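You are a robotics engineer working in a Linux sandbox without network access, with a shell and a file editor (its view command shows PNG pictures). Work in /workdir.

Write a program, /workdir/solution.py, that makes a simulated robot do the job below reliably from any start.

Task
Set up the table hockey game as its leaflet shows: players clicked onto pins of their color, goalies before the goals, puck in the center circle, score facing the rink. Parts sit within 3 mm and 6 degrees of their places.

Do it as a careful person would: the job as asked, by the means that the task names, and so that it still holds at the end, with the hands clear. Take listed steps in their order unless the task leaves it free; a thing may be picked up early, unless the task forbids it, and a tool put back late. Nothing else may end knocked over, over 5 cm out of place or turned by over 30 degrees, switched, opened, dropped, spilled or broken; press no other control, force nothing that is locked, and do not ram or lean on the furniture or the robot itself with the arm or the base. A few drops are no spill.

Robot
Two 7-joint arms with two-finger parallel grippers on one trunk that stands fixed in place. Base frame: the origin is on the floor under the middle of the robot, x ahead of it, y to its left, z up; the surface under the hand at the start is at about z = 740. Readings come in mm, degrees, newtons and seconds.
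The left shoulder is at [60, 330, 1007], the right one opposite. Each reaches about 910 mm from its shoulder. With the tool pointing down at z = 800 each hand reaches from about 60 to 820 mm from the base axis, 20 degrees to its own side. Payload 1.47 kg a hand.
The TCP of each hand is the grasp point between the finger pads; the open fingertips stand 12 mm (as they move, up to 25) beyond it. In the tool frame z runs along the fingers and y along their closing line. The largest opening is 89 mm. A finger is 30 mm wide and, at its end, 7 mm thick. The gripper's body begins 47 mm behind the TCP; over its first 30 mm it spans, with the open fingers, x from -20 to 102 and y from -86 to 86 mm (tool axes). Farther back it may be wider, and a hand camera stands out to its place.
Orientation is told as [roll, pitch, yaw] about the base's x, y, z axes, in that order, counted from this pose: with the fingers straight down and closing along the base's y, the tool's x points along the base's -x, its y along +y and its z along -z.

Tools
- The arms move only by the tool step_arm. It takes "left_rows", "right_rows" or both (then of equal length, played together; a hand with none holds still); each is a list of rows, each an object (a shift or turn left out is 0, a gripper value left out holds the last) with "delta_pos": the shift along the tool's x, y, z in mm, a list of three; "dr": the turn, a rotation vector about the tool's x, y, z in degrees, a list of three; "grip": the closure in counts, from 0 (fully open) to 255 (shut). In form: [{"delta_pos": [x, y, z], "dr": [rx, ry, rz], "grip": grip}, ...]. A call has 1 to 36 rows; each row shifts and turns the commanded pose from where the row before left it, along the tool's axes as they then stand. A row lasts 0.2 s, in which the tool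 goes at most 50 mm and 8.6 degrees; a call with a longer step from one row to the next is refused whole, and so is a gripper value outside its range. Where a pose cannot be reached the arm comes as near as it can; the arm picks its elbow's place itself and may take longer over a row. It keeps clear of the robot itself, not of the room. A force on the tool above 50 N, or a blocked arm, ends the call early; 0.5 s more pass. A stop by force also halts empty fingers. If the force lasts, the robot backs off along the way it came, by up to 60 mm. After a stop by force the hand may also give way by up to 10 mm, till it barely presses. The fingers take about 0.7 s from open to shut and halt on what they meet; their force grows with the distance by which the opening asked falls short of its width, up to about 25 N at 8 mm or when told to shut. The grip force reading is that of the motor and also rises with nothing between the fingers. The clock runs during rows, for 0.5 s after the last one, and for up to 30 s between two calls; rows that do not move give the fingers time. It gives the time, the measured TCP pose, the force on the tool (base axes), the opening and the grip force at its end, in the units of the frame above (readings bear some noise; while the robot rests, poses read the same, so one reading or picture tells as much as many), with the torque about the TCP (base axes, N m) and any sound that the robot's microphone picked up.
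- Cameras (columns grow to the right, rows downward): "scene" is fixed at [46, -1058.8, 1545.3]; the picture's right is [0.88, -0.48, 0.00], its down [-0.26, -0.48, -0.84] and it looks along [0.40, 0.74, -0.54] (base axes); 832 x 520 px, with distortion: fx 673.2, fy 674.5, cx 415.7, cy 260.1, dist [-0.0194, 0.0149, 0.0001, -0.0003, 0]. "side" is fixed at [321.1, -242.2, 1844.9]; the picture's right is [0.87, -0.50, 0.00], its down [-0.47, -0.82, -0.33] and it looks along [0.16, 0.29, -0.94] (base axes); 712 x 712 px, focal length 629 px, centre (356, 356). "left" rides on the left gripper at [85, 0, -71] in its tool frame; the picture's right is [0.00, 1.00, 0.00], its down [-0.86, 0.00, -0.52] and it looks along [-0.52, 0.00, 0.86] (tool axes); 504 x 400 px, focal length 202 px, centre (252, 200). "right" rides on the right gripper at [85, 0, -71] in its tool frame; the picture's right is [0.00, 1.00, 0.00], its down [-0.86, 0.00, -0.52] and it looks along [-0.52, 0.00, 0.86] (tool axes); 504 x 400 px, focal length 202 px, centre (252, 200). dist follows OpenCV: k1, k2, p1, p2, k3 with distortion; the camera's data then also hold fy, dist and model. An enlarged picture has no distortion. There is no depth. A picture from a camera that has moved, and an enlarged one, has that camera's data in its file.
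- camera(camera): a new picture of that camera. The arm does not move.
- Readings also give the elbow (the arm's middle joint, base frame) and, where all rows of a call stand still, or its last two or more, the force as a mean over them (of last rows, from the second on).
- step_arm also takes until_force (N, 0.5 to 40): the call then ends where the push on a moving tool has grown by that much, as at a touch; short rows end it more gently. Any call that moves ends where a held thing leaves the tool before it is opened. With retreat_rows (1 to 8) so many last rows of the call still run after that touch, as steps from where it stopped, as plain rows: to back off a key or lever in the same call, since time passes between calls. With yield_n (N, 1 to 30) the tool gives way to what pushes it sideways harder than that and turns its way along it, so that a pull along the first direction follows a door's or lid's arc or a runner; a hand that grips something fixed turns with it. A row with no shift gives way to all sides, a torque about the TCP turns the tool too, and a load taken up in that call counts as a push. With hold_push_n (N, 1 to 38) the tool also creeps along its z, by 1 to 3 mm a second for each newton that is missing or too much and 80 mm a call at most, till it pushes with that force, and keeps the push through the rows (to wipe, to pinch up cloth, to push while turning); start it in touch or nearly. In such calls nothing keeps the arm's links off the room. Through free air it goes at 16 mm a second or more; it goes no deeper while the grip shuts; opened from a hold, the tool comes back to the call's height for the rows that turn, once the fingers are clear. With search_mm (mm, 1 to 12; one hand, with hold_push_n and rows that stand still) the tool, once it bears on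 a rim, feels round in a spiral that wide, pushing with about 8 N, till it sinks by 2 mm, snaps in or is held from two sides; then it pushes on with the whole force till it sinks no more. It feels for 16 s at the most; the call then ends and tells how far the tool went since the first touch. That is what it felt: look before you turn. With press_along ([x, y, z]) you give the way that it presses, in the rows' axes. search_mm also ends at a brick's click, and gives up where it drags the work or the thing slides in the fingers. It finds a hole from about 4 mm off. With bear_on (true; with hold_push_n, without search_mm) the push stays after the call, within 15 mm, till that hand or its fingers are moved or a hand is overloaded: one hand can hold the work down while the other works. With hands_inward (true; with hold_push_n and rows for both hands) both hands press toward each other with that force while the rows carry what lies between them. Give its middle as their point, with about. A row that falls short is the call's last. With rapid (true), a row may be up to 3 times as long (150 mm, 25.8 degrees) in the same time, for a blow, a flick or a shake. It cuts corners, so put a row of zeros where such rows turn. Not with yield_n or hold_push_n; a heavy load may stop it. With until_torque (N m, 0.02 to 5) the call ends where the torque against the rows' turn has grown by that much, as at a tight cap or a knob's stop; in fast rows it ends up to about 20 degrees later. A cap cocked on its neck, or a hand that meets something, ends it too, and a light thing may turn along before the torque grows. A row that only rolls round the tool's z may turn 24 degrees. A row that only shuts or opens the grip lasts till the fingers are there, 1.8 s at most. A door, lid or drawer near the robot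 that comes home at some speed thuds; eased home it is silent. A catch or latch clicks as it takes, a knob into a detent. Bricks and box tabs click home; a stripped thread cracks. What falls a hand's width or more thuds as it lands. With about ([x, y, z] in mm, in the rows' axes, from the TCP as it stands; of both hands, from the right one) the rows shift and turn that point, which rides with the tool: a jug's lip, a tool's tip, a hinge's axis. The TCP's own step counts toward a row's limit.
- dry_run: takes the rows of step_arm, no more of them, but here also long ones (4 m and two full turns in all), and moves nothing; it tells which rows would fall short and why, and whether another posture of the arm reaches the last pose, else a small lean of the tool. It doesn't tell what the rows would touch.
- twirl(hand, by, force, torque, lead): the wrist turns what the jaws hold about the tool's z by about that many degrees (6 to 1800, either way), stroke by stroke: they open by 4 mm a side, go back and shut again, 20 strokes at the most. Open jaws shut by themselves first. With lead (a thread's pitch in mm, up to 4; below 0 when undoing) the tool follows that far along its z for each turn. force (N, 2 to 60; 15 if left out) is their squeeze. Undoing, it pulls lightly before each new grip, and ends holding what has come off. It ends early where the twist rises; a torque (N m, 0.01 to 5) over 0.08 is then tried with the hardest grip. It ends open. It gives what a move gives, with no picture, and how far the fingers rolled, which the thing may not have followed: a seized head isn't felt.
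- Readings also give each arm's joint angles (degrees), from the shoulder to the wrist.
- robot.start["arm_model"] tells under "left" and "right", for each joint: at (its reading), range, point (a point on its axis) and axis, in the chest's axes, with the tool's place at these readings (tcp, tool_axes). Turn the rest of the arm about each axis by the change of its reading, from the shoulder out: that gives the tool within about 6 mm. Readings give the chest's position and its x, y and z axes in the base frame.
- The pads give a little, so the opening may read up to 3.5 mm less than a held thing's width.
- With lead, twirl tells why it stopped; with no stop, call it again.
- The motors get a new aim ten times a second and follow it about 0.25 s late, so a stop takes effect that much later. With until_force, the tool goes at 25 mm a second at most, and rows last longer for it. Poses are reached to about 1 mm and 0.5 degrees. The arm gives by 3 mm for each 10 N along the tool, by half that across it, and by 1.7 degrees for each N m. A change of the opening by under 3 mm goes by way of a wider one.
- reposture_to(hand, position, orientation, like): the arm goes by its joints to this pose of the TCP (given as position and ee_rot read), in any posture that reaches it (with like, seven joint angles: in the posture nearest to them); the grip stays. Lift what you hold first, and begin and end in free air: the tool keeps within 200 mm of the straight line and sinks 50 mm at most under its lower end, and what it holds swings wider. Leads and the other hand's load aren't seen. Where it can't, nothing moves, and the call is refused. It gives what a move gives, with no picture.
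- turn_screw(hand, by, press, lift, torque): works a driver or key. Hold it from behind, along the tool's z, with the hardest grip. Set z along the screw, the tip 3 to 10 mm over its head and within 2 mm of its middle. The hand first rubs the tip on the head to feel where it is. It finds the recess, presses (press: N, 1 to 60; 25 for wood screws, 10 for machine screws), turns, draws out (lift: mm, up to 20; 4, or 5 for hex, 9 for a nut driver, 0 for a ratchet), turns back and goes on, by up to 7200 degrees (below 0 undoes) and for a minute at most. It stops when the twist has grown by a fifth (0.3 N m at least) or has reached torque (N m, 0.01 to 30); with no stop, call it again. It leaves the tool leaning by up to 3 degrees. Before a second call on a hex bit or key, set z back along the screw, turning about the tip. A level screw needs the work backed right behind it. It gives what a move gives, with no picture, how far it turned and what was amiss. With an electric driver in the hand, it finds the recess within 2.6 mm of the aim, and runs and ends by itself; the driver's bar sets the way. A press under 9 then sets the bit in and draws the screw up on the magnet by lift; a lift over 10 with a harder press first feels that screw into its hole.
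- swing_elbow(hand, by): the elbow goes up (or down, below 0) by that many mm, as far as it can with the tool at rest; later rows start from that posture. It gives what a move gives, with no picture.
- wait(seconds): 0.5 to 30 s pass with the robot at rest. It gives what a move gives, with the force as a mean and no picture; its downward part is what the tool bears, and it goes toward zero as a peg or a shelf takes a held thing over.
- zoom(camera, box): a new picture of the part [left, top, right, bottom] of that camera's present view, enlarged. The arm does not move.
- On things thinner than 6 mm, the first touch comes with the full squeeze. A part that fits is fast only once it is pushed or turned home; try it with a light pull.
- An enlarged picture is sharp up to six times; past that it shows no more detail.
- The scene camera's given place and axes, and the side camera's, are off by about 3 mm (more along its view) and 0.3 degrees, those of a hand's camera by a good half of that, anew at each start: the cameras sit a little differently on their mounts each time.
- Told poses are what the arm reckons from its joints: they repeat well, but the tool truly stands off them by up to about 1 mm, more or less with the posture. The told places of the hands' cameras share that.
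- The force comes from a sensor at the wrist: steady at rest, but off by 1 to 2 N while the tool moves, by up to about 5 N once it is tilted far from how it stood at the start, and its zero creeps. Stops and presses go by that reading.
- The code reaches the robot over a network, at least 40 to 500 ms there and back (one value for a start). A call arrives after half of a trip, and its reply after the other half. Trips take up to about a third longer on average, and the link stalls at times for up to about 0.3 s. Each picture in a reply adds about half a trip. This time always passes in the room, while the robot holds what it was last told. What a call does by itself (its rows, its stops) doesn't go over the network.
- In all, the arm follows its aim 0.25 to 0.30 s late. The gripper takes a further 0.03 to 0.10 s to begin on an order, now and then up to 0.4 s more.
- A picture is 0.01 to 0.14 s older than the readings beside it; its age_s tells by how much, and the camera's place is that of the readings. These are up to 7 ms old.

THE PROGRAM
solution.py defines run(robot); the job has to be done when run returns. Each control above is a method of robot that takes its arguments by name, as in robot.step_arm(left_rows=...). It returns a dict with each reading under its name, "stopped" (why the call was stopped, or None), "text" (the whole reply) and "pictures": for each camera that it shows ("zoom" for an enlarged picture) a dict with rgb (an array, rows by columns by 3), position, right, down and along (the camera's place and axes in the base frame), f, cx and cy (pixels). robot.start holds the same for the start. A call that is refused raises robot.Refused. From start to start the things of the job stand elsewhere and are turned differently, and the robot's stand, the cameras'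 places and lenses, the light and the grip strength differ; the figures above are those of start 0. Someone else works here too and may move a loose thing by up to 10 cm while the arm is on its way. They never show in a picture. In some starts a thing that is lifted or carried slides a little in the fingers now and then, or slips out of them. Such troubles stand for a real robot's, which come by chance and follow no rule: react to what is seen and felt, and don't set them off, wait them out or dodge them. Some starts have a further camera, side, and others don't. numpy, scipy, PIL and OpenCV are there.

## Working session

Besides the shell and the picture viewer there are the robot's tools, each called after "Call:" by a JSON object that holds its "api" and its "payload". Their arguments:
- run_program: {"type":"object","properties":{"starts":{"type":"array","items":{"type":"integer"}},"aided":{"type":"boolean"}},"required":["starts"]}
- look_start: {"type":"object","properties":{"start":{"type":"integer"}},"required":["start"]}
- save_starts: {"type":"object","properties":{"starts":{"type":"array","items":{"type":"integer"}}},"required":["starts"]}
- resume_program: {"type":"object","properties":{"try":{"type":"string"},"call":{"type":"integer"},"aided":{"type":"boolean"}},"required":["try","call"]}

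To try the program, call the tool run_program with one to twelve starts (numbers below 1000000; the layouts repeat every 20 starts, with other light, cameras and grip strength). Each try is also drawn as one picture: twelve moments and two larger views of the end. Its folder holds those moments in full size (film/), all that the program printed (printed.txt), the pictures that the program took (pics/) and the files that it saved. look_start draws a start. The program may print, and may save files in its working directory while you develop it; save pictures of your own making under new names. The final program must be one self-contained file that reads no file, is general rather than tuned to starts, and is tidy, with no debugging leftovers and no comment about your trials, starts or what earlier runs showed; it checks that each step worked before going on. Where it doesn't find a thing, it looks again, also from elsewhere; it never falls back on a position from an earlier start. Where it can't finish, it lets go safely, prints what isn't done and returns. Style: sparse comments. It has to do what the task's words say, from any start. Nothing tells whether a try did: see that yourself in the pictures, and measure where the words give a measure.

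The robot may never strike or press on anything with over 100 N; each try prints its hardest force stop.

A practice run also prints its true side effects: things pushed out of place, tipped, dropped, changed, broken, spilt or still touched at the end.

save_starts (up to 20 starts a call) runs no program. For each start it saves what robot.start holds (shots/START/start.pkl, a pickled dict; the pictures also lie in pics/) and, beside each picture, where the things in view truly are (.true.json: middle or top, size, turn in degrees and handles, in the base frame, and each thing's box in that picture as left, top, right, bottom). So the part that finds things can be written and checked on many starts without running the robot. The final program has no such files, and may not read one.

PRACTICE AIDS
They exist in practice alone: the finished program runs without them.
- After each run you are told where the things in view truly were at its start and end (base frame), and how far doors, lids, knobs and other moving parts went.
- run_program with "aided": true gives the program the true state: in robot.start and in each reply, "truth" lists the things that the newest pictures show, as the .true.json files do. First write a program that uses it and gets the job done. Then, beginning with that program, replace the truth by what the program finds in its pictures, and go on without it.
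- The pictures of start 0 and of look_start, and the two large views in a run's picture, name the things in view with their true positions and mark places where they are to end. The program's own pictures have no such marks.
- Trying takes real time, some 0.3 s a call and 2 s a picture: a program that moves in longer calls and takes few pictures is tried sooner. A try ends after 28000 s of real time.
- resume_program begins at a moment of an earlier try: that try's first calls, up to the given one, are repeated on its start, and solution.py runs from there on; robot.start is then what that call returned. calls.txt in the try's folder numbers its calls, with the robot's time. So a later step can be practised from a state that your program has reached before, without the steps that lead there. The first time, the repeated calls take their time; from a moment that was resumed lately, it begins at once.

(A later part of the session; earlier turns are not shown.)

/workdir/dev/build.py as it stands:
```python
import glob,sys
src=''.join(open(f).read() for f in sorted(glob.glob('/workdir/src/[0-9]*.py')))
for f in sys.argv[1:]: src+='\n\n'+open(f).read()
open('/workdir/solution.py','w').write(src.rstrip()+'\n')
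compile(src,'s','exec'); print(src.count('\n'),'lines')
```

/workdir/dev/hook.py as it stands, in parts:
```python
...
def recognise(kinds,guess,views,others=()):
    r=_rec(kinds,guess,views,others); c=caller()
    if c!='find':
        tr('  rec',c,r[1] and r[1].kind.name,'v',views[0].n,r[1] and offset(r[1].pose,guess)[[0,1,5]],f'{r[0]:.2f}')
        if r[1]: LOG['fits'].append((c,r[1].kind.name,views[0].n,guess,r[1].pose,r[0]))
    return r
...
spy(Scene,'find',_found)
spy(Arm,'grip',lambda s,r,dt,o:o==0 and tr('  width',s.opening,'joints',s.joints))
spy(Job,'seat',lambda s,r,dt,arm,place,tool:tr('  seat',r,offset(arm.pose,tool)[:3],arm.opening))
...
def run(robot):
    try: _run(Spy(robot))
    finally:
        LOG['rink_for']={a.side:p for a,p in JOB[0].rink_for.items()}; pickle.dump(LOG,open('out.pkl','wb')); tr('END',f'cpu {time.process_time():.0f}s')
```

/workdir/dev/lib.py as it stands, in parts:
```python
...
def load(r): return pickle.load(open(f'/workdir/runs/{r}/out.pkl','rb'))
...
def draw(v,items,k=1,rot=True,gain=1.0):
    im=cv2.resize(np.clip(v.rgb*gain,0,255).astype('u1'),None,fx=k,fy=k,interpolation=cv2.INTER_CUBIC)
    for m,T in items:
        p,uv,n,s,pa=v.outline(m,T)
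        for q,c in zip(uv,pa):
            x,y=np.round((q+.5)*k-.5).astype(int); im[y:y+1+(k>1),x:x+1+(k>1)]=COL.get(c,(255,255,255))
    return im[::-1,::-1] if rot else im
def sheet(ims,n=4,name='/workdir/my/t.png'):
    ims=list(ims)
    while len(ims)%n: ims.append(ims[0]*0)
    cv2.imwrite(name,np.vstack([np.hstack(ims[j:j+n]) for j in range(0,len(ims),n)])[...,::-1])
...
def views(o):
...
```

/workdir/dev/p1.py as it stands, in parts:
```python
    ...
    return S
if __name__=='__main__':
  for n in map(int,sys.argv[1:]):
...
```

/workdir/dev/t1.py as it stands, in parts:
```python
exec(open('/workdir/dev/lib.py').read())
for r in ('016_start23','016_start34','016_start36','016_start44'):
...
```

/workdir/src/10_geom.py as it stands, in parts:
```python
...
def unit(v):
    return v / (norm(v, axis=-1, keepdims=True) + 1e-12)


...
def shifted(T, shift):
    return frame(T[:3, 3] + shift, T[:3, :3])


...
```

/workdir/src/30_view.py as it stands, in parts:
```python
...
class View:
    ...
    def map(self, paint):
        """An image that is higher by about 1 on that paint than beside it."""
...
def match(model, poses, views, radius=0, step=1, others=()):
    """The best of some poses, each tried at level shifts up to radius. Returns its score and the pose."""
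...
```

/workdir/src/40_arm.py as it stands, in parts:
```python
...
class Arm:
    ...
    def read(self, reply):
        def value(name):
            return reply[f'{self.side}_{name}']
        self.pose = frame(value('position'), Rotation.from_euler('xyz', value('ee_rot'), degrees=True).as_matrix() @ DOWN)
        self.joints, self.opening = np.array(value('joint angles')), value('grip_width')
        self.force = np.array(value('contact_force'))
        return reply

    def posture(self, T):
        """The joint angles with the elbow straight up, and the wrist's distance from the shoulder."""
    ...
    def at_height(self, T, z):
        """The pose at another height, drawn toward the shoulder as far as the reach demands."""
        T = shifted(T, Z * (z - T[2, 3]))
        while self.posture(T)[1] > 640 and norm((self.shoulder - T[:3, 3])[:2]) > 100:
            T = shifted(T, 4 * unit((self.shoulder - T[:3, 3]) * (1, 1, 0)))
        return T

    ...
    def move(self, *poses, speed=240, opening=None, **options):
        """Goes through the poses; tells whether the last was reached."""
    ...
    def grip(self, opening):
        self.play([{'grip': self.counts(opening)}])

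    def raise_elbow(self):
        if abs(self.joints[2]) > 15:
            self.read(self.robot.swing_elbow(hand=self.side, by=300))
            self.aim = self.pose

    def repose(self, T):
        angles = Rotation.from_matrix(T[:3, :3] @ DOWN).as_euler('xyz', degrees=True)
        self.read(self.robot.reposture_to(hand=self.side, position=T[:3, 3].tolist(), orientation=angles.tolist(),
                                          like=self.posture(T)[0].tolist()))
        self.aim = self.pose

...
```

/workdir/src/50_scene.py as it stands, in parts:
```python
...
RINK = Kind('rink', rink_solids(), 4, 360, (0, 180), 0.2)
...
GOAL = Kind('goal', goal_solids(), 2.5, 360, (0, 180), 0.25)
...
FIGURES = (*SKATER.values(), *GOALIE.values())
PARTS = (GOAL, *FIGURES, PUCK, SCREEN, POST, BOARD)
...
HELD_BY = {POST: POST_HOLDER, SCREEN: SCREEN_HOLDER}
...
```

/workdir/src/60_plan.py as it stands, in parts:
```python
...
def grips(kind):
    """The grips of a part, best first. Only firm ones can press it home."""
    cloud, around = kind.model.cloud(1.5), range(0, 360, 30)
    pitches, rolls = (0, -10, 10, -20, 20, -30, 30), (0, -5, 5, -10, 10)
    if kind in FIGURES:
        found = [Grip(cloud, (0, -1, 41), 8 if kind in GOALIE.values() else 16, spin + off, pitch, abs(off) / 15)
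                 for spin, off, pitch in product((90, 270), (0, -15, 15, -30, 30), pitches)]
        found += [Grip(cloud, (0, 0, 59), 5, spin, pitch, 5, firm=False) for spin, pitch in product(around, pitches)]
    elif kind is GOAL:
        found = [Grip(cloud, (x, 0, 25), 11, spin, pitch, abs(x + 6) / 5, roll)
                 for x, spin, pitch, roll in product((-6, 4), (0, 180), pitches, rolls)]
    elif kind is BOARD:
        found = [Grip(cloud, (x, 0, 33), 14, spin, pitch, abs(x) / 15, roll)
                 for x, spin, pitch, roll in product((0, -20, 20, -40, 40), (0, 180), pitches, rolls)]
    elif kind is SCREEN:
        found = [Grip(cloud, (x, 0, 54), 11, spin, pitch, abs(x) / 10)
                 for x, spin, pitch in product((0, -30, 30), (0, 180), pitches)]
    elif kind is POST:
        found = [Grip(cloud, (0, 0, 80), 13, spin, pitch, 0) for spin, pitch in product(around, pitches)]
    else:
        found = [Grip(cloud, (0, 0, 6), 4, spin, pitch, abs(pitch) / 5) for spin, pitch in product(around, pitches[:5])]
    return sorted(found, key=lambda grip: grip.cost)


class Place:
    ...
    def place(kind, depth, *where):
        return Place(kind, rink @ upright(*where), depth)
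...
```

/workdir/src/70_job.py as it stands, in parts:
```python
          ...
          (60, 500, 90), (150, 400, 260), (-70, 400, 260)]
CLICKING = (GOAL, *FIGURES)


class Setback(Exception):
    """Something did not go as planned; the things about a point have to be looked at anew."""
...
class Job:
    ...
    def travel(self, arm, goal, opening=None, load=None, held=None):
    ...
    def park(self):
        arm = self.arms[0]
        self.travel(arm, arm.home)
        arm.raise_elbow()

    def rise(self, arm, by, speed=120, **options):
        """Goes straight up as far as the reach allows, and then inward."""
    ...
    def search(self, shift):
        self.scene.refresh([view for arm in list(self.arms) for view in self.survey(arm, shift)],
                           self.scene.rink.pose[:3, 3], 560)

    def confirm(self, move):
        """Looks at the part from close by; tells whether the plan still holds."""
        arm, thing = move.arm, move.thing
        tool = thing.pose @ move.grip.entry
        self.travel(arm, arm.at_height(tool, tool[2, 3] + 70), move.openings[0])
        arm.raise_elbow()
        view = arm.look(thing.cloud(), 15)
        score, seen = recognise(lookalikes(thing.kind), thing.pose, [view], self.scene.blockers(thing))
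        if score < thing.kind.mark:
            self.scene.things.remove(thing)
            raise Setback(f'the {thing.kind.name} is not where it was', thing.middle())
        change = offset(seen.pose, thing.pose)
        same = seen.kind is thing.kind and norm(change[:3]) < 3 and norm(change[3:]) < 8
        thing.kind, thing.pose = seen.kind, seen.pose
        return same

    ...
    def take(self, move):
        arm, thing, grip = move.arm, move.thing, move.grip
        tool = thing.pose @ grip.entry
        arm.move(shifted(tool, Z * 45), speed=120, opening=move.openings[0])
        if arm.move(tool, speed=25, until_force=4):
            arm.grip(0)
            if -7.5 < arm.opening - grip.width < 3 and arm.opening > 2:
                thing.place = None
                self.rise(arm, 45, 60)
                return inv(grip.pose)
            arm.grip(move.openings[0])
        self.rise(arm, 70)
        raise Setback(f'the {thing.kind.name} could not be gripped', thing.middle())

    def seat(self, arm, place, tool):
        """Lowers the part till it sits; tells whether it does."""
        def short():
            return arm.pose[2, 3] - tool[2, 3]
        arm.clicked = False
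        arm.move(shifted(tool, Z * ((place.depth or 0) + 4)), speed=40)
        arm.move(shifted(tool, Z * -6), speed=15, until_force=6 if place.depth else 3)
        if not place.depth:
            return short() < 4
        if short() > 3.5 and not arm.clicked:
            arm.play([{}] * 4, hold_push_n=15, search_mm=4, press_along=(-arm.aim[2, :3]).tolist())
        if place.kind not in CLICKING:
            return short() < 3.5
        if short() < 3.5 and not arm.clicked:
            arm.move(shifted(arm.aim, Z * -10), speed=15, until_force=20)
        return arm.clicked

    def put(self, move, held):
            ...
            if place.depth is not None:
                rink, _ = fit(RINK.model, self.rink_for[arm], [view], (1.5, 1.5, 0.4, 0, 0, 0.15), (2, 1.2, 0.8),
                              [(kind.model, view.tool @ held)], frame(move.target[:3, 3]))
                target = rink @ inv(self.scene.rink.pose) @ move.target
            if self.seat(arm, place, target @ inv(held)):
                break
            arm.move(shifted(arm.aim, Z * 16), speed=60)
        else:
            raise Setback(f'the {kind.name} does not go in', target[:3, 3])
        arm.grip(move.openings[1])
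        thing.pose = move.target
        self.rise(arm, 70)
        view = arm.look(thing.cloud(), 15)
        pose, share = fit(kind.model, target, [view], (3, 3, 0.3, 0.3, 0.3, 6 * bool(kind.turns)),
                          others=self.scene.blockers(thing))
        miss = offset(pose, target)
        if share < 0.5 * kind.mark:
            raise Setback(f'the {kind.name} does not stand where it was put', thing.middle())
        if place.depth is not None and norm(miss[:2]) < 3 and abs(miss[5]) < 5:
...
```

```bash
cd /workdir; tail -n +43 runs/017_start1/trace.txt | grep -v 'rec refresh' | cut -c1-210 | sed -n 5,32p; python3 -c "
import pickle; s=pickle.load(open('shots/0/start.pkl','rb')); print([j['range'] for j in s['arm_model']['left']['joints']] if 'joints' in s['arm_model']['left'] else s['arm_model']['left'])"
```

```text
 135  265.7   seat False [0.4 0.4 0.3] 65.1
 136  266.8 SETBACK the goal does not go in (array([ 470.7, -275.6,  756.4]),)
 146  287.4 FOUND 27 lacking [] 0s
 146  287.4 MOVE goal right cost 0.0 from [ 314.1 -526.9  740. ] yaw -119.7 lean 0.0 to [470.7  34.9 756.2] yaw -90.1 lean 0.0 depth 8 grip [-6.   0.  33.6] spin 0 tilt 0 w 65.4 (81, 75) 1s
 148  297.3     swing_elbow {'hand': 'right', 'by': 300} [317.1, -521.1, 844.3] [0.1, -0.3, -0.4] 80.8 right hand out of reach, approached as far as the arm can: row 1
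 149  297.3   rec confirm goal v 64 [ -2.5  -2.5 180. ] 0.00
 149  297.3 SETBACK the goal is not where it was (array([ 320.1, -516.2,  759.1]),)
 159  312.0 FOUND 26 lacking ['goal'] 0s
 159  312.0 MOVE goal right cost 9.2 from [388.2 119.8 740.1] yaw -95.0 lean 0.0 to [470.7  34.9 756.2] yaw -90.1 lean 0.0 depth 8 grip [-6.   3.1 31.9] spin 0 tilt 10 w 65.4 (76, 75) 1s
 161  323.6     swing_elbow {'hand': 'right', 'by': 300} [391.7, 126.1, 842.9] [0.0, -0.2, -0.3] 75.6 right hand out of reach, approached as far as the arm can: row 1
 162  323.6   rec confirm goal v 71 [-0.5  0.2 -0.3] 0.64
 164  327.6     step_arm {'until_force': 4} [392.1, 125.7, 790.3] [0.3, -0.4, 0.4] 75.6 stopped in row 9 (right hand): FORCE got
 165  329.4 SETBACK the goal could not be gripped (array([388.8, 132.3, 759.2]),)
 167  337.5     swing_elbow {'hand': 'right', 'by': 300} [211.8, -590.5, 1079.4] [0.0, -0.1, -0.1] 75.6 right hand out of reach, approached as far as the arm can: row 1
 177  354.6 FOUND 26 lacking ['goal'] 1s
 177  354.6 MOVE goal left cost 8.4 from [388.  119.6 740.1] yaw -95.0 lean 0.0 to [470.7  34.9 756.2] yaw -90.1 lean 0.0 depth 8 grip [-6.   3.1 31.9] spin 0 tilt 10 w 65.4 (76, 75) 1s
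 179  362.6     swing_elbow {'hand': 'left', 'by': 300} [392.0, 125.3, 841.9] [-0.2, -0.3, -0.1] 76.0 left hand out of reach, approached as far as the arm can: row 1
 180  362.6   rec confirm goal v 78 [-0.3 -0.2 -0.4] 0.63
 182  366.6     step_arm {'until_force': 4} [391.9, 124.8, 789.4] [0.0, -0.4, 0.8] 76.0 stopped in row 9 (left hand): FORCE got
 183  368.4 SETBACK the goal could not be gripped (array([388.8, 131.6, 759.3]),)
 193  387.7 FOUND 26 lacking ['goal'] 1s
 193  387.7 MOVE goal left cost 8.3 from [388.2 119.6 740.2] yaw -94.8 lean 0.0 to [470.7  34.9 756.2] yaw -90.1 lean 0.0 depth 8 grip [ 4.   3.1 31.9] spin -180 tilt 10 w 65.4 (80, 75) 1s
 195  401.2     swing_elbow {'hand': 'left', 'by': 300} [391.0, 114.3, 842.3] [-0.3, -0.6, -0.3] 80.0 left hand out of reach, approached as far as the arm can: row 1
 196  401.2   rec confirm goal v 85 [-0.1  0.2 -0.5] 0.84
 199  407.7   width 69.3 joints [-11.5  16.9  41.8 136.4 -10.9  40.5 -56.6]
 201  410.6 SETBACK the goal could not be gripped (array([389.2, 132.1, 759.3]),)
 211  424.9 FOUND 26 lacking ['goal'] 1s
 211  424.9 MOVE goal left cost 8.4 from [387.9 119.5 740.2] yaw -95.2 lean 0.0 to [470.7  34.9 756.2] yaw -90.1 lean 0.0 depth 8 grip [-6.   3.1 31.9] spin 0 tilt 10 w 65.4 (76, 75) 1s
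{'at': [82.12, -46.18, -44.99, 123.02, -30.77, 92.85, -134.15], 'range': [[-175.0, 175.0], [-116.0, 118.0], [-175.0, 175.0], [-3.0, 181.0], [-175.0, 175.0], [-95.0, 178.0], [-175.0, 175.0]], 'point': [[60.0, 330.0, 0.0], [60.0, 330.0, 0.0], [31.0, 539.4, 202.9], [71.3, 519.0, 229.7], [336.2, 304.2, 313.5], [336.2, 304.2, 313.5], [389.4, 249.8, 216.6]], 'axis': [[0.0, 0.0, -1.0], [0.9906, 0.137, 0.0], [0.0989, -0.7147, -0.6925], [0.6334, 0.5819, -0.5101], [-0.6974, 0.7149, -0.0505], [0.7158, 0.6983, 0.0009], [-0.0012, -0.0001, 1.0]], 'slides': [False, False, False, False, False, False, False], 'tcp': [389.5, 249.8, 66.8], 'tool_axes': [[-1.0, -0.0025, -0.0012], [-0.0025, 1.0, 0.0001], [0.0012, 0.0001, -1.0]]}
```

View /workdir/runs/017_start1/film.png

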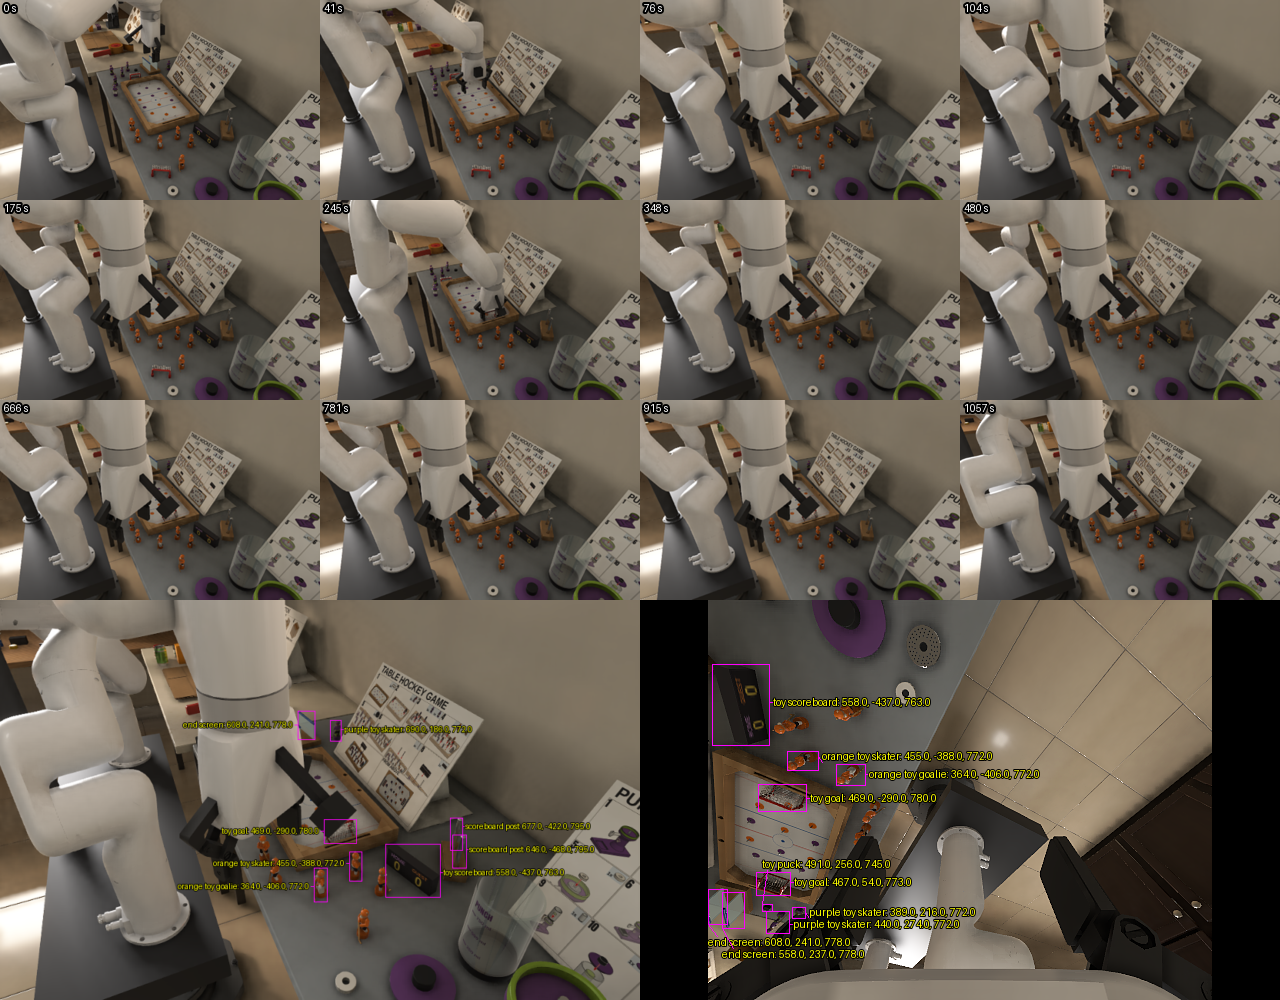

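```bash
cd /workdir; python3 - <<'E'
p='/workdir/src/40_arm.py'; s=open(p).read()
a=s.index("    def raise_elbow("); b=s.index("    def repose(")
s=s[:a]+'''    def drift(self):
        """How far the wrist's joints have wandered from where the plans expect them."""
        return abs(self.joints - self.posture(self.pose)[0])[[4, 6]].max()

'''+s[b:]
open(p,'w').write(s)
p='/workdir/src/70_job.py'; s=open(p).read()
s=s.replace("""        self.travel(arm, arm.home)
        arm.raise_elbow()
""","""        self.travel(arm, arm.home)
        if abs(arm.joints[2]) > 15:
            arm.repose(arm.home)
""")
s=s.replace("""        tool = thing.pose @ move.grip.entry
        self.travel(arm, arm.at_height(tool, tool[2, 3] + 70), move.openings[0])
        arm.raise_elbow()
""","""        tool = thing.pose @ move.grip.entry
        if arm.drift() > 30:
            self.park()
        self.travel(arm, arm.at_height(tool, tool[2, 3] + 70), move.openings[0])
""")
s=s.replace("CLICKING = (GOAL, *FIGURES)\n","")
s=s.replace("if place.kind not in CLICKING:","if place.kind not in FIGURES:")
s=s.replace("""        arm.move(shifted(tool, Z * 45), speed=120, opening=move.openings[0])
""","""        arm.move(shifted(tool, 45 * unit(Z - tool[2, 1] * tool[:3, 1])), speed=120, opening=move.openings[0])
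""")
s=s.replace("-7.5 < arm.opening - grip.width < 3 and","-7.5 < arm.opening - grip.width < 5 and")
s=s.replace("""        else:
            raise Setback(f'the {kind.name} does not go in', target[:3, 3])
""","""        else:
            raise SystemExit(f'the {kind.name} does not go in')
""")
open(p,'w').write(s)
p='/workdir/src/60_plan.py'; s=open(p).read()
s=s.replace("abs(x + 6) / 5, roll)","abs(x) / 5, roll)").replace("product((-6, 4), (0, 180)","product((0, -7, 7), (0, 180)")
open(p,'w').write(s)
p='/workdir/dev/hook.py'; s=open(p).read()
s=s.replace("'joints',s.joints))","'J',s.joints.round().astype(int),f'drift {s.drift():.0f}'))")
s=s.replace("    finally:\n","    except SystemExit as e: print('EXIT',e)\n    finally:\n")
s=s.replace("    if c!='find':\n","    if c!='find' and (c!='refresh' or r[0]<.4):\n")
open(p,'w').write(s)
E
python3 dev/build.py dev/hook.py
```

```text
1395 lines
```

Call:
{"api": "run_program", "payload": {"starts": [1,2], "aided": true}}

```text
start 1: the program ran to its end; ended at 868 s after 397 calls; force stops 0; side effects: none; picture: runs/018_start1/film.png
truly, at the start (base frame, mm): toy goal middle [454.0, 161.0, 759.0], turned -97.0 degrees; end screen middle [608.0, 241.0, 778.0], turned -85.0 degrees; scoreboard post middle [646.0, -468.0, 795.0], turned -123.0 degrees; toy goal middle [320.0, -517.0, 759.0], turned -119.0 degrees; end screen middle [558.0, 237.0, 778.0], turned -85.0 degrees; scoreboard post middle [677.0, -422.0, 795.0], turned -123.0 degrees; toy scoreboard middle [558.0, -437.0, 763.0], turned -76.0 degrees; toy puck middle [491.0, 256.0, 745.0], turned 79.0 degrees; purple toy goalie middle [298.0, 31.0, 772.0], turned 154.0 degrees; purple toy skater middle [440.0, 274.0, 772.0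], turned -108.0 degrees; purple toy skater middle [690.0, 186.0, 772.0], turned -177.0 degrees; purple toy skater middle [389.0, 216.0, 772.0], turned -89.0 degrees; purple toy skater middle [340.0, 264.0, 772.0], turned 26.0 degrees; purple toy skater middle [324.0, 133.0, 772.0], turned -151.0 degrees; orange toy goalie middle [364.0, -406.0, 772.0], turned -94.0 degrees; orange toy skater middle [455.0, -388.0, 772.0], turned 70.0 degrees
truly, at the end (base frame, mm): toy goal middle [470.0, 47.0, 775.0], turned -90.0 degrees; end screen middle [470.0, 81.0, 799.0], turned 180.0 degrees; scoreboard post middle [586.0, -81.0, 810.0], turned 90.0 degrees; toy goal middle [469.0, -288.0, 775.0], turned 90.0 degrees; end screen middle [468.0, -322.0, 799.0], turned 0.0 degrees; scoreboard post middle [585.0, -161.0, 810.0], turned 93.0 degrees; toy scoreboard middle [586.0, -121.0, 867.0], turned -90.0 degrees; toy puck middle [470.0, -120.0, 761.0], turned 110.0 degrees; purple toy goalie middle [466.0, 3.0, 788.0], turned -89.0 degrees; purple toy skater middle [539.0, -157.0, 788.0], turned -89.0 degrees; purple toy skater middle [524.0, -31.0, 788.0], turned -89.0 degrees; purple toy skater middle [466.0, -80.0, 788.0], turned -90.0 degrees; purple toy skater middle [391.0, -156.0, 788.0], turned -90.0 degrees; purple toy skater middle [408.0, -30.0, 788.0], turned -89.0 degrees; orange toy goalie middle [465.0, -249.0, 788.0], turned -92.0 degrees; orange toy skater middle [540.0, -89.0, 788.0], turned -89.0 degrees
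The game is set up.

start 2: the program ran to its end; ended at 2001 s after 769 calls; force stops 0; side effects: none; picture: runs/018_start2/film.png
truly, at the start (base frame, mm): toy goal middle [342.0, 322.0, 759.0], turned 178.0 degrees; end screen middle [551.0, 372.0, 778.0], turned -90.0 degrees; scoreboard post middle [495.0, -278.0, 795.0], turned -88.0 degrees; toy goal middle [233.0, -194.0, 759.0], turned 158.0 degrees; end screen middle [501.0, 372.0, 778.0], turned -90.0 degrees; scoreboard post middle [492.0, -222.0, 795.0], turned -88.0 degrees; toy scoreboard middle [567.0, -302.0, 763.0], turned 98.0 degrees; toy puck middle [439.0, 479.0, 745.0], turned 146.0 degrees; purple toy goalie middle [243.0, 44.0, 772.0], turned -147.0 degrees; purple toy skater middle [298.0, 424.0, 772.0], turned 122.0 degrees; purple toy skater middle [499.0, 485.0, 772.0], turned 15.0 degrees; purple toy skater middle [246.0, 298.0, 772.0], turned -93.0 degrees; purple toy skater middle [646.0, 321.0, 772.0], turned 53.0 degrees; purple toy skater middle [251.0, 239.0, 772.0], turned -66.0 degrees; orange toy goalie middle [317.0, -270.0, 772.0], turned 132.0 degrees; orange toy skater middle [655.0, -227.0, 772.0], turned -3.0 degrees
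truly, at the end (base frame, mm): toy goal middle [419.0, 198.0, 775.0], turned -90.0 degrees; end screen middle [551.0, 372.0, 778.0], turned -90.0 degrees; scoreboard post middle [495.0, -278.0, 795.0], turned -88.0 degrees; toy goal middle [418.0, -136.0, 775.0], turned 90.0 degrees; end screen middle [501.0, 372.0, 778.0], turned -90.0 degrees; scoreboard post middle [492.0, -222.0, 795.0], turned -88.0 degrees; toy scoreboard middle [567.0, -302.0, 763.0], turned 98.0 degrees; toy puck middle [439.0, 479.0, 745.0], turned 146.0 degrees; purple toy goalie middle [243.0, 44.0, 772.0], turned -147.0 degrees; purple toy skater middle [341.0, -5.0, 788.0], turned -89.0 degrees; purple toy skater middle [473.0, 120.0, 788.0], turned -89.0 degrees; purple toy skater middle [246.0, 298.0, 772.0], turned -93.0 degrees; purple toy skater middle [415.0, 72.0, 788.0], turned -90.0 degrees; purple toy skater middle [251.0, 239.0, 772.0], turned -66.0 degrees; orange toy goalie middle [317.0, -270.0, 772.0], turned 132.0 degrees; orange toy skater middle [655.0, -227.0, 772.0], turned -3.0 degrees
Looking again: the arm did not get there.
Looking again: the arm did not get there.
Looking again: the arm did not get there.
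Looking again: the arm did not get there.
Looking again: the arm did not get there.
Looking again: the arm did not get there.
Looking again: the arm did not get there.
Looking again: the arm did not get there.
Looking again: the arm did not get there.
Looking again: the arm did not get there.
Looking again: the arm did not get there.
Looking again: the arm did not get there.
Looking again: the arm did not get there.
Looking again: the arm did not get there.
Looking again: the arm did not get there.
Looking again: the arm did not get there.
Looking again: the arm did not get there.
Looking again: the arm did not get there.
Looking again: the arm did not get there.
Looking again: the arm did not get there.
Looking again: the arm did not get there.
Looking again: the arm did not get there.
Looking again: the arm did not get there.
Looking again: the arm did not get there.
Looking again: the arm did not get there.
Looking again: the arm did not get there.
Looking again: the arm did not get there.
Looking again: the arm did not get there.
Looking again: the arm did not get there.
Looking again: the arm did not get there.
Looking again: the arm did not get there.
Looking again: the arm did not get there.
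Looking again: the arm did not get there.
Looking again: the arm did not get there.
Looking again: the arm did not get there.
Looking again: the arm did not get there.
Looking again: the arm did not get there.
Looking again: the arm did not get there.
Looking again: the arm did not get there.
Not done: purple goalie, purple skater, purple skater, orange goalie, orange skater, orange skater, orange skater, orange skater, orange skater, puck, end screen, end screen, post, post, scoreboard
```

```bash
cd /workdir; grep -n -m1 -B12 -A14 SETBACK runs/018_start2/trace.txt | cut -c1-260
```

```text
41- 138  292.3 MOVE purple skater left cost 0.0 from [296.1 419.9 740. ] yaw 122.4 lean 0.0 to [346.   -4.  755.9] yaw -90.0 lean 0.0 depth 8 grip [ 0.  -1.  49.8] spin 90 tilt 0 w 26.8 (43, 37) 0s
42- 140  296.3   rec confirm purple skater v 58 [-0.  -0.  -1.5] 0.87
43- 143  302.4   width 23.7 J [ -6 -22 -19 172 -14  30  19] drift 14
44- 146  312.1   fit in_hand purple skater v 59 [-0.4  0.2 -0.2  0.3  0.8  0.8] 0.75
45- 146  312.1   fit put rink v 59 [-1.5  0.8 -0.2 -0.   0.  -0.1] 0.68
46- 148  315.3     step_arm {'until_force': 6} [342.9, -3.4, 813.4] [0.6, 0.3, 0.1] 23.7 stopped in row 5 (left hand): FORCE got
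47- 149  317.5     step_arm {'hold_push_n': 15, 'search_mm': 4} [344.0, -2.7, 805.7] [0.6, -0.4, 0.4] 23.7 the left tool went since the first touch: [0.8, 0.6, -0.8] / heard: snap / stopped in row 4 (left hand): it sank and bears again, or is held from two sid
48- 149  317.5   seat True [0.9 0.6 0.3] 23.7
49- 152  320.4   fit put purple skater v 60 [ 0.   0.2  0.2 -0.1  0.2 -0.3] 0.82
50- 152  320.4 MOVE purple skater right cost 0.2 from [249.3 300.1 740.1] yaw -93.8 lean 0.0 to [494.   -4.  755.9] yaw -90.0 lean 0.0 depth 8 grip [ 0.  -1.  49.8] spin 90 tilt 0 w 26.8 (43, 37) 0s
51- 155  333.4     reposture_to {'hand': 'left'} [210.1, 590.3, 1079.8] [0.7, -0.4, 0.1] 36.5 
52- 157  343.3     step_arm {} [242.8, 276.9, 1051.9] [-0.2, 0.2, -0.2] 42.9 right hand out of reach, approached as far as the arm can: row 4 (row 4: the arm would meet the other arm; short by 22.0 mm and 0.0 degrees)
53: 157  343.3 SETBACK the arm did not get there (array([248.3, 300.2, 859.9]),)
54- 169  370.2 FOUND 27 lacking [] 0s
55- 169  370.2 MOVE purple skater right cost 0.2 from [249.3 300.  740.1] yaw -93.8 lean 0.0 to [494.   -4.  755.9] yaw -90.0 lean 0.0 depth 8 grip [ 0.  -1.  49.8] spin 90 tilt 0 w 26.8 (43, 37) 0s
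56- 172  384.8     step_arm {} [244.7, 283.7, 1000.5] [-0.3, 0.0, -0.6] 42.9 right hand out of reach, approached as far as the arm can: row 5 (row 5: the arm would meet the other arm; short by 31.0 mm and 0.0 degrees)
57- 172  384.8 SETBACK the arm did not get there (array([248.3, 300. , 860. ]),)
58- 184  411.5 FOUND 27 lacking [] 0s
59- 184  411.5 MOVE purple skater right cost 0.2 from [249.4 300.1 740.2] yaw -93.8 lean 0.0 to [494.   -4.  755.9] yaw -90.0 lean 0.0 depth 8 grip [ 0.  -1.  49.8] spin 90 tilt 0 w 26.8 (43, 37) 0s
60- 186  417.6     reposture_to {'hand': 'left'} [209.8, 589.8, 1079.8] [0.8, -0.2, 0.4] 88.8 
61- 188  427.1     step_arm {} [242.6, 276.2, 1052.6] [-0.4, -0.1, 0.0] 42.9 right hand out of reach, approached as far as the arm can: row 4 (row 4: the arm would meet the other arm; short by 39.0 mm and 0.0 degrees)
62- 188  427.1 SETBACK the arm did not get there (array([248.4, 300.1, 860. ]),)
63- 200  453.4 FOUND 27 lacking [] 0s
64- 200  453.4 MOVE purple skater right cost 0.2 from [249.4 300.2 740.2] yaw -93.0 lean 0.0 to [494.   -4.  755.9] yaw -90.0 lean 0.0 depth 8 grip [ 0.  -1.  49.8] spin 90 tilt 0 w 26.8 (43, 37) 0s
65- 203  467.9     step_arm {} [243.7, 281.8, 1003.0] [-0.5, 0.2, -0.3] 42.9 right hand out of reach, approached as far as the arm can: row 5 (row 5: the arm would meet the other arm; short by 38.0 mm and 0.0 degrees)
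66- 203  467.9 SETBACK the arm did not get there (array([248.4, 300.2, 860. ]),)
67- 206  482.0     reposture_to {'hand': 'right'} [210.4, -589.9, 1079.9] [-0.7, -0.1, 0.0] 42.9 
```

```bash
cd /workdir; cat > dev/sum.py <<'E'
import re,sys
for r in sys.argv[1:]:
    print('==',r); line=''
    for l in open(f'/workdir/runs/{r}/trace.txt'):
        n=l[:4].strip(); t=l[12:].strip(); f=lambda s:re.sub(r'\s+',' ',re.sub(r'\[ +','[',s))
        if t.startswith('MOVE'):
            m=re.match(r'MOVE (.*) (left|right) cost (\S+).*depth (\S+).*spin (\S+) tilt (\S+)',t); print(line); line=f"{n} {m[1].replace('purple ','p').replace('orange ','o')[:6]} {m[2][0]} c{m[3]} t{m[6]}{'*'*(m[4]=='None')}"
        elif t.startswith('rec confirm'): line+=' see'+f(t[t.index('['):]) if '[' in t else ' seeNone'
        elif t.startswith('width'): line+=' w'+t.split()[1]+' d'+t.split()[-1]
        elif t.startswith('fit in_hand'): line+=' H'+f(t[t.index('['):])
        elif t.startswith('fit put rink'): v=t[t.index('[')+1:].split(); line+=f' R({v[0]},{v[1]})'
        elif t.startswith('fit put'): v=t[t.index('[')+1:].replace(']',' ').split(); line+=f' V({v[0]},{v[1]},{v[5]}) {v[6]}'
        elif 'search_mm' in t: m=re.search(r'touch: (\[.*?\])',t); line+=' SEARCH'+(m[1] if m else '')
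        elif "'until_force': 20" in t: line+=' PRESS'
        elif t.startswith('seat'): line+=' ok' if 'True' in t else ' NOSEAT'+f(t[10:])
        elif t.startswith(('SETBACK','NO MOVE','FOUND','END')): line+=' '+t[:60]
        elif t.startswith(('step_arm','reposture')) and 'FORCE' not in t and int(n)>5: line+=' !'+(t[t.rindex(']')+6:][:90] if t[0]=='s' else 'repose')
    print(line)
E
python3 dev/sum.py 018_start1; tail -1 runs/018_start1/trace.txt; grep -m2 heard runs/018_start1/trace.txt | cut -c1-250
```

```text
== 018_start1
 !repose FOUND 27 lacking [] 40s
82 goal l c0.0 t0 see[-0.1 0.4 -0.1] 0.65 w65.1 d37 H[-0.3 -0.3 -0.3 0. 0.9 0.3] 0.69 R(-0.9,0.8) ok V(0.6,-0.3,-0.1) 0.60
95 goal r c0.2 t0 !repose see[-0.1 -0.9 -0.2] 0.66 w65.1 d2 H[-1.4 0. -0.4 0.1 1.4 -0.1] 0.60 R(-0.3,-1.) SEARCH[-0.3, 0.7, -8.6] ok V(1.1,0.3,0.) 0.54
111 pskate r c0.0 t0 see[0.3 0.6 0.8] 0.86 w23.9 d35 H[-1.3 0.3 -0.4 -0. 1. 0.1] 0.79 R(-1.,-0.7) ok V(0.1,0.,-0.3) 0.83
124 pskate r c0.0 t0 see[0.8 0.4 -1.6] 0.87 w23.9 d46 H[-0.9 0.3 -0.3 -0.1 1.2 -0.3] 0.73 R(-0.7,-0.5) ok V(-0.4,0.1,-0.3) 0.86
137 pskate r c0.0 t0 see[0.6 0.9 0.5] 0.84 w23.9 d16 H[-1.4 -0.1 -0.4 0.1 1.5 1.5] 0.77 R(-0.7,-0.8) ok V(0.,0.2,-0.7) 0.82
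152 pskate l c0.2 t0 !repose see[-0.5 0.4 0.1] 0.85 w23.9 d38 H[-0.9 -0.2 -0.1 -0.2 0.8 0.1] 0.77 R(-1.2,-0.2) SEARCH[0.6, 0.3, -7.4] ok V(0.6,0.3,-0.5) 0.85
170 pskate l c0.0 t0 !repose see[0.1 0.5 1.3] 0.73 w23.5 d5 H[-0.7 -0.4 -0.2 -0.1 0.6 1. ] 0.60 R(0.6,0.) SEARCH[-0.7, 0.3, -0.8] ok V(-1.6,0.4,1.4) 0.61
187 pgoali l c5.0 t30 see[0.8 0.7 -2.2] 0.78 w27.9 d12 H[0.6 2.5 0.1 1. 0.8 -3.6] 0.51 R(-0.2,-0.2) SEARCH[-0.4, 0.7, -7.6] PRESS NOSEAT [-0.7 0.5 0.9] 27.5 H[0.5 -0.1 -0. -0.2 0.7 0.8] 0.52 R(0.,-0.3) SEARCH[-1.0, 0.7, -7.9] ok V(-1.1,1.1,0.4) 0.64
208 oskate l c0.0 t0 see[-0.5 -0.8 -1.3] 0.82 w23.5 d39 H[-0.4 0.3 0. 0.1 0.4 1.1] 0.69 R(0.2,0.2) SEARCH[0.1, 0.4, -7.6] ok V(0.1,-0.1,-0.5) 0.77
222 oskate r c0.2 t0 see[-0.8 0.2 -1.5] 0.75 w23.9 d6 H[0.7 -1. -0. 0.2 0.3 1.8] 0.72 R(-1.1,-0.9) SEARCH[-0.6, -0.4, -7.7] ok V(0.6,0.8,0.1) 0.72
238 oskate r c0.0 t0 see[-0.6 -0.3 -3. ] 0.64 w23.9 d3 H[-1. -0.9 -0.3 0.4 0.9 1.2] 0.52 R(-0.2,-0.) ok V(-0.7,0.2,2.5) 0.53
251 oskate r c0.0 t0 see[-0.2 0.3 -1.6] 0.74 w23.9 d16 H[0.6 0.1 -0.1 -0.2 0.9 1.4] 0.71 R(-1.1,-0.8) ok V(0.2,0.2,-0.2) 0.77
265 oskate r c0.0 t0 see[-0.2 -0.1 -3.4] 0.67 w23.9 d37 H[-0. -0.8 -0.2 0.2 0.7 1.3] 0.51 R(-0.,0.1) SEARCH[-1.1, -0.3, -7.6] ok V(-1.,0.5,1.6) 0.53
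279 ogoali r c5.0 t30 see[-1.2 -0.6 -1.3] 0.65 w27.9 d11 H[0. -0.8 -0.2 0.8 -0.6 -2.6] 0.20 R(0.2,0.) SEARCH[0.3, -1.5, -8.0] ok V(-1.5,-0.4,-0.1) 0.50
293 puck l c0.2 t0 see[0.5 0.8 -0. ] 0.92 w22.1 d13 H[-1. 0.5 0.8 -0.1 5.4 0. ] 0.98 R(0.2,0.2) ok V(0.8,-0.2,0.) 1.00
308 end sc l c0.0 t0 see[-0.1 -0.1 -0.1] 0.94 w5.7 d10 H[-0.8 -0.1 0. -0.5 1.6 0.1] 0.81 R(-1.2,0.6) ok V(0.4,0.,-0.1) 0.96
321 end sc r c3.2 t30 see[-0.4 1.3 -0.2] 0.77 w5.7 d61 H[1.1 -0.5 -0. -0.1 0.9 -0.6] 0.71 R(0.6,0.4) SEARCH[-3.4, -3.3, -1.1] ok V(-3.3,-0.9,-0.2) 0.94
337 end sc r c0.0 t0 !repose see[0.5 -0.3 -0. ] 0.91 w5.7 d1 H[-0.1 -0.5 0.1 -0.3 1. 0.1] 0.88 R(0.3,-0.7) SEARCH[-2.0, -0.1, -14.2] ok V(-1.,-0.3,-0.1) 0.92
353 post r c0.0 t0 see[-0.2 0.2 0. ] 0.84 w9.7 d8 H[-1. 0.3 -0.1 0. 0.9 -0. ] 0.91 R(-0.5,-0.9) ok V(-0.2,0.8,-0.) 0.82
366 post r c0.0 t0 see[0.2 -1. 0. ] 0.72 w9.7 d40 H[-2.6 -0.3 -0.1 -0.3 1.2 0. ] 0.74 R(-1.,-0.6) SEARCH[-1.0, -4.1, -0.8] ok V(-0.1,0.6,-0.) 0.89
381 scoreb r c0.0 t0 !repose see[-1.1 1. -0.5] 0.45 w22.1 d5 H[-1.5 0.1 0.2 -0.1 0.2 0.2] 0.69 R(-0.3,-0.2) ok V(-0.6,-0.8,-0.1) 0.79 END cpu 58s
 397  867.5 END cpu 58s
 121  246.5     step_arm {'until_force': 6} [409.8, -28.0, 806.2] [-0.1, -0.1, -0.8] 23.9 heard: snap / stopped in row 7 (right hand): FORCE got
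 134  267.4     step_arm {'until_force': 6} [468.8, -77.1, 805.7] [1.1, 0.1, 0.6] 23.9 heard: snap / stopped in row 7 (right hand): FORCE got
```

```bash
cd /workdir; cat > dev/f1.py <<'E'
exec(open('/workdir/dev/lib.py').read())
K={k.name:k for k in (RINK,*PARTS,*HELD_BY.values())}
def pics(r,sel,n=3,k=1,out='/workdir/my/t.png'):
    o=load(r); V=views(o); ims=[]
    for i in sel:
        items=[(K[f[1]].model,f[4]) for f in o['fits'] if f[2]==i and f[1] in K and f[0]!='refresh']
        im=np.ascontiguousarray(draw(V[i],items,k,gain=1.2)); cv2.putText(im,str(i),(4,16),0,.6,(0,255,0),2); ims.append(im)
    sheet(ims,n,out)
if __name__=='__main__':
    pics(sys.argv[1],list(map(int,sys.argv[2:])),min(3,len(sys.argv)-2))
E
grep -n 'goalie' runs/018_start1/trace.txt | grep -o '\(in_hand\|confirm\|put\).* v [0-9]*' | tr '\n' ';'; python3 dev/f1.py 018_start1 67 68 70 86 87 88
```

```text
confirm purple goalie v 67;in_hand purple goalie v 68;in_hand purple goalie v 69;put purple goalie v 70;confirm orange goalie v 86;in_hand orange goalie v 87;put orange goalie v 88;
```

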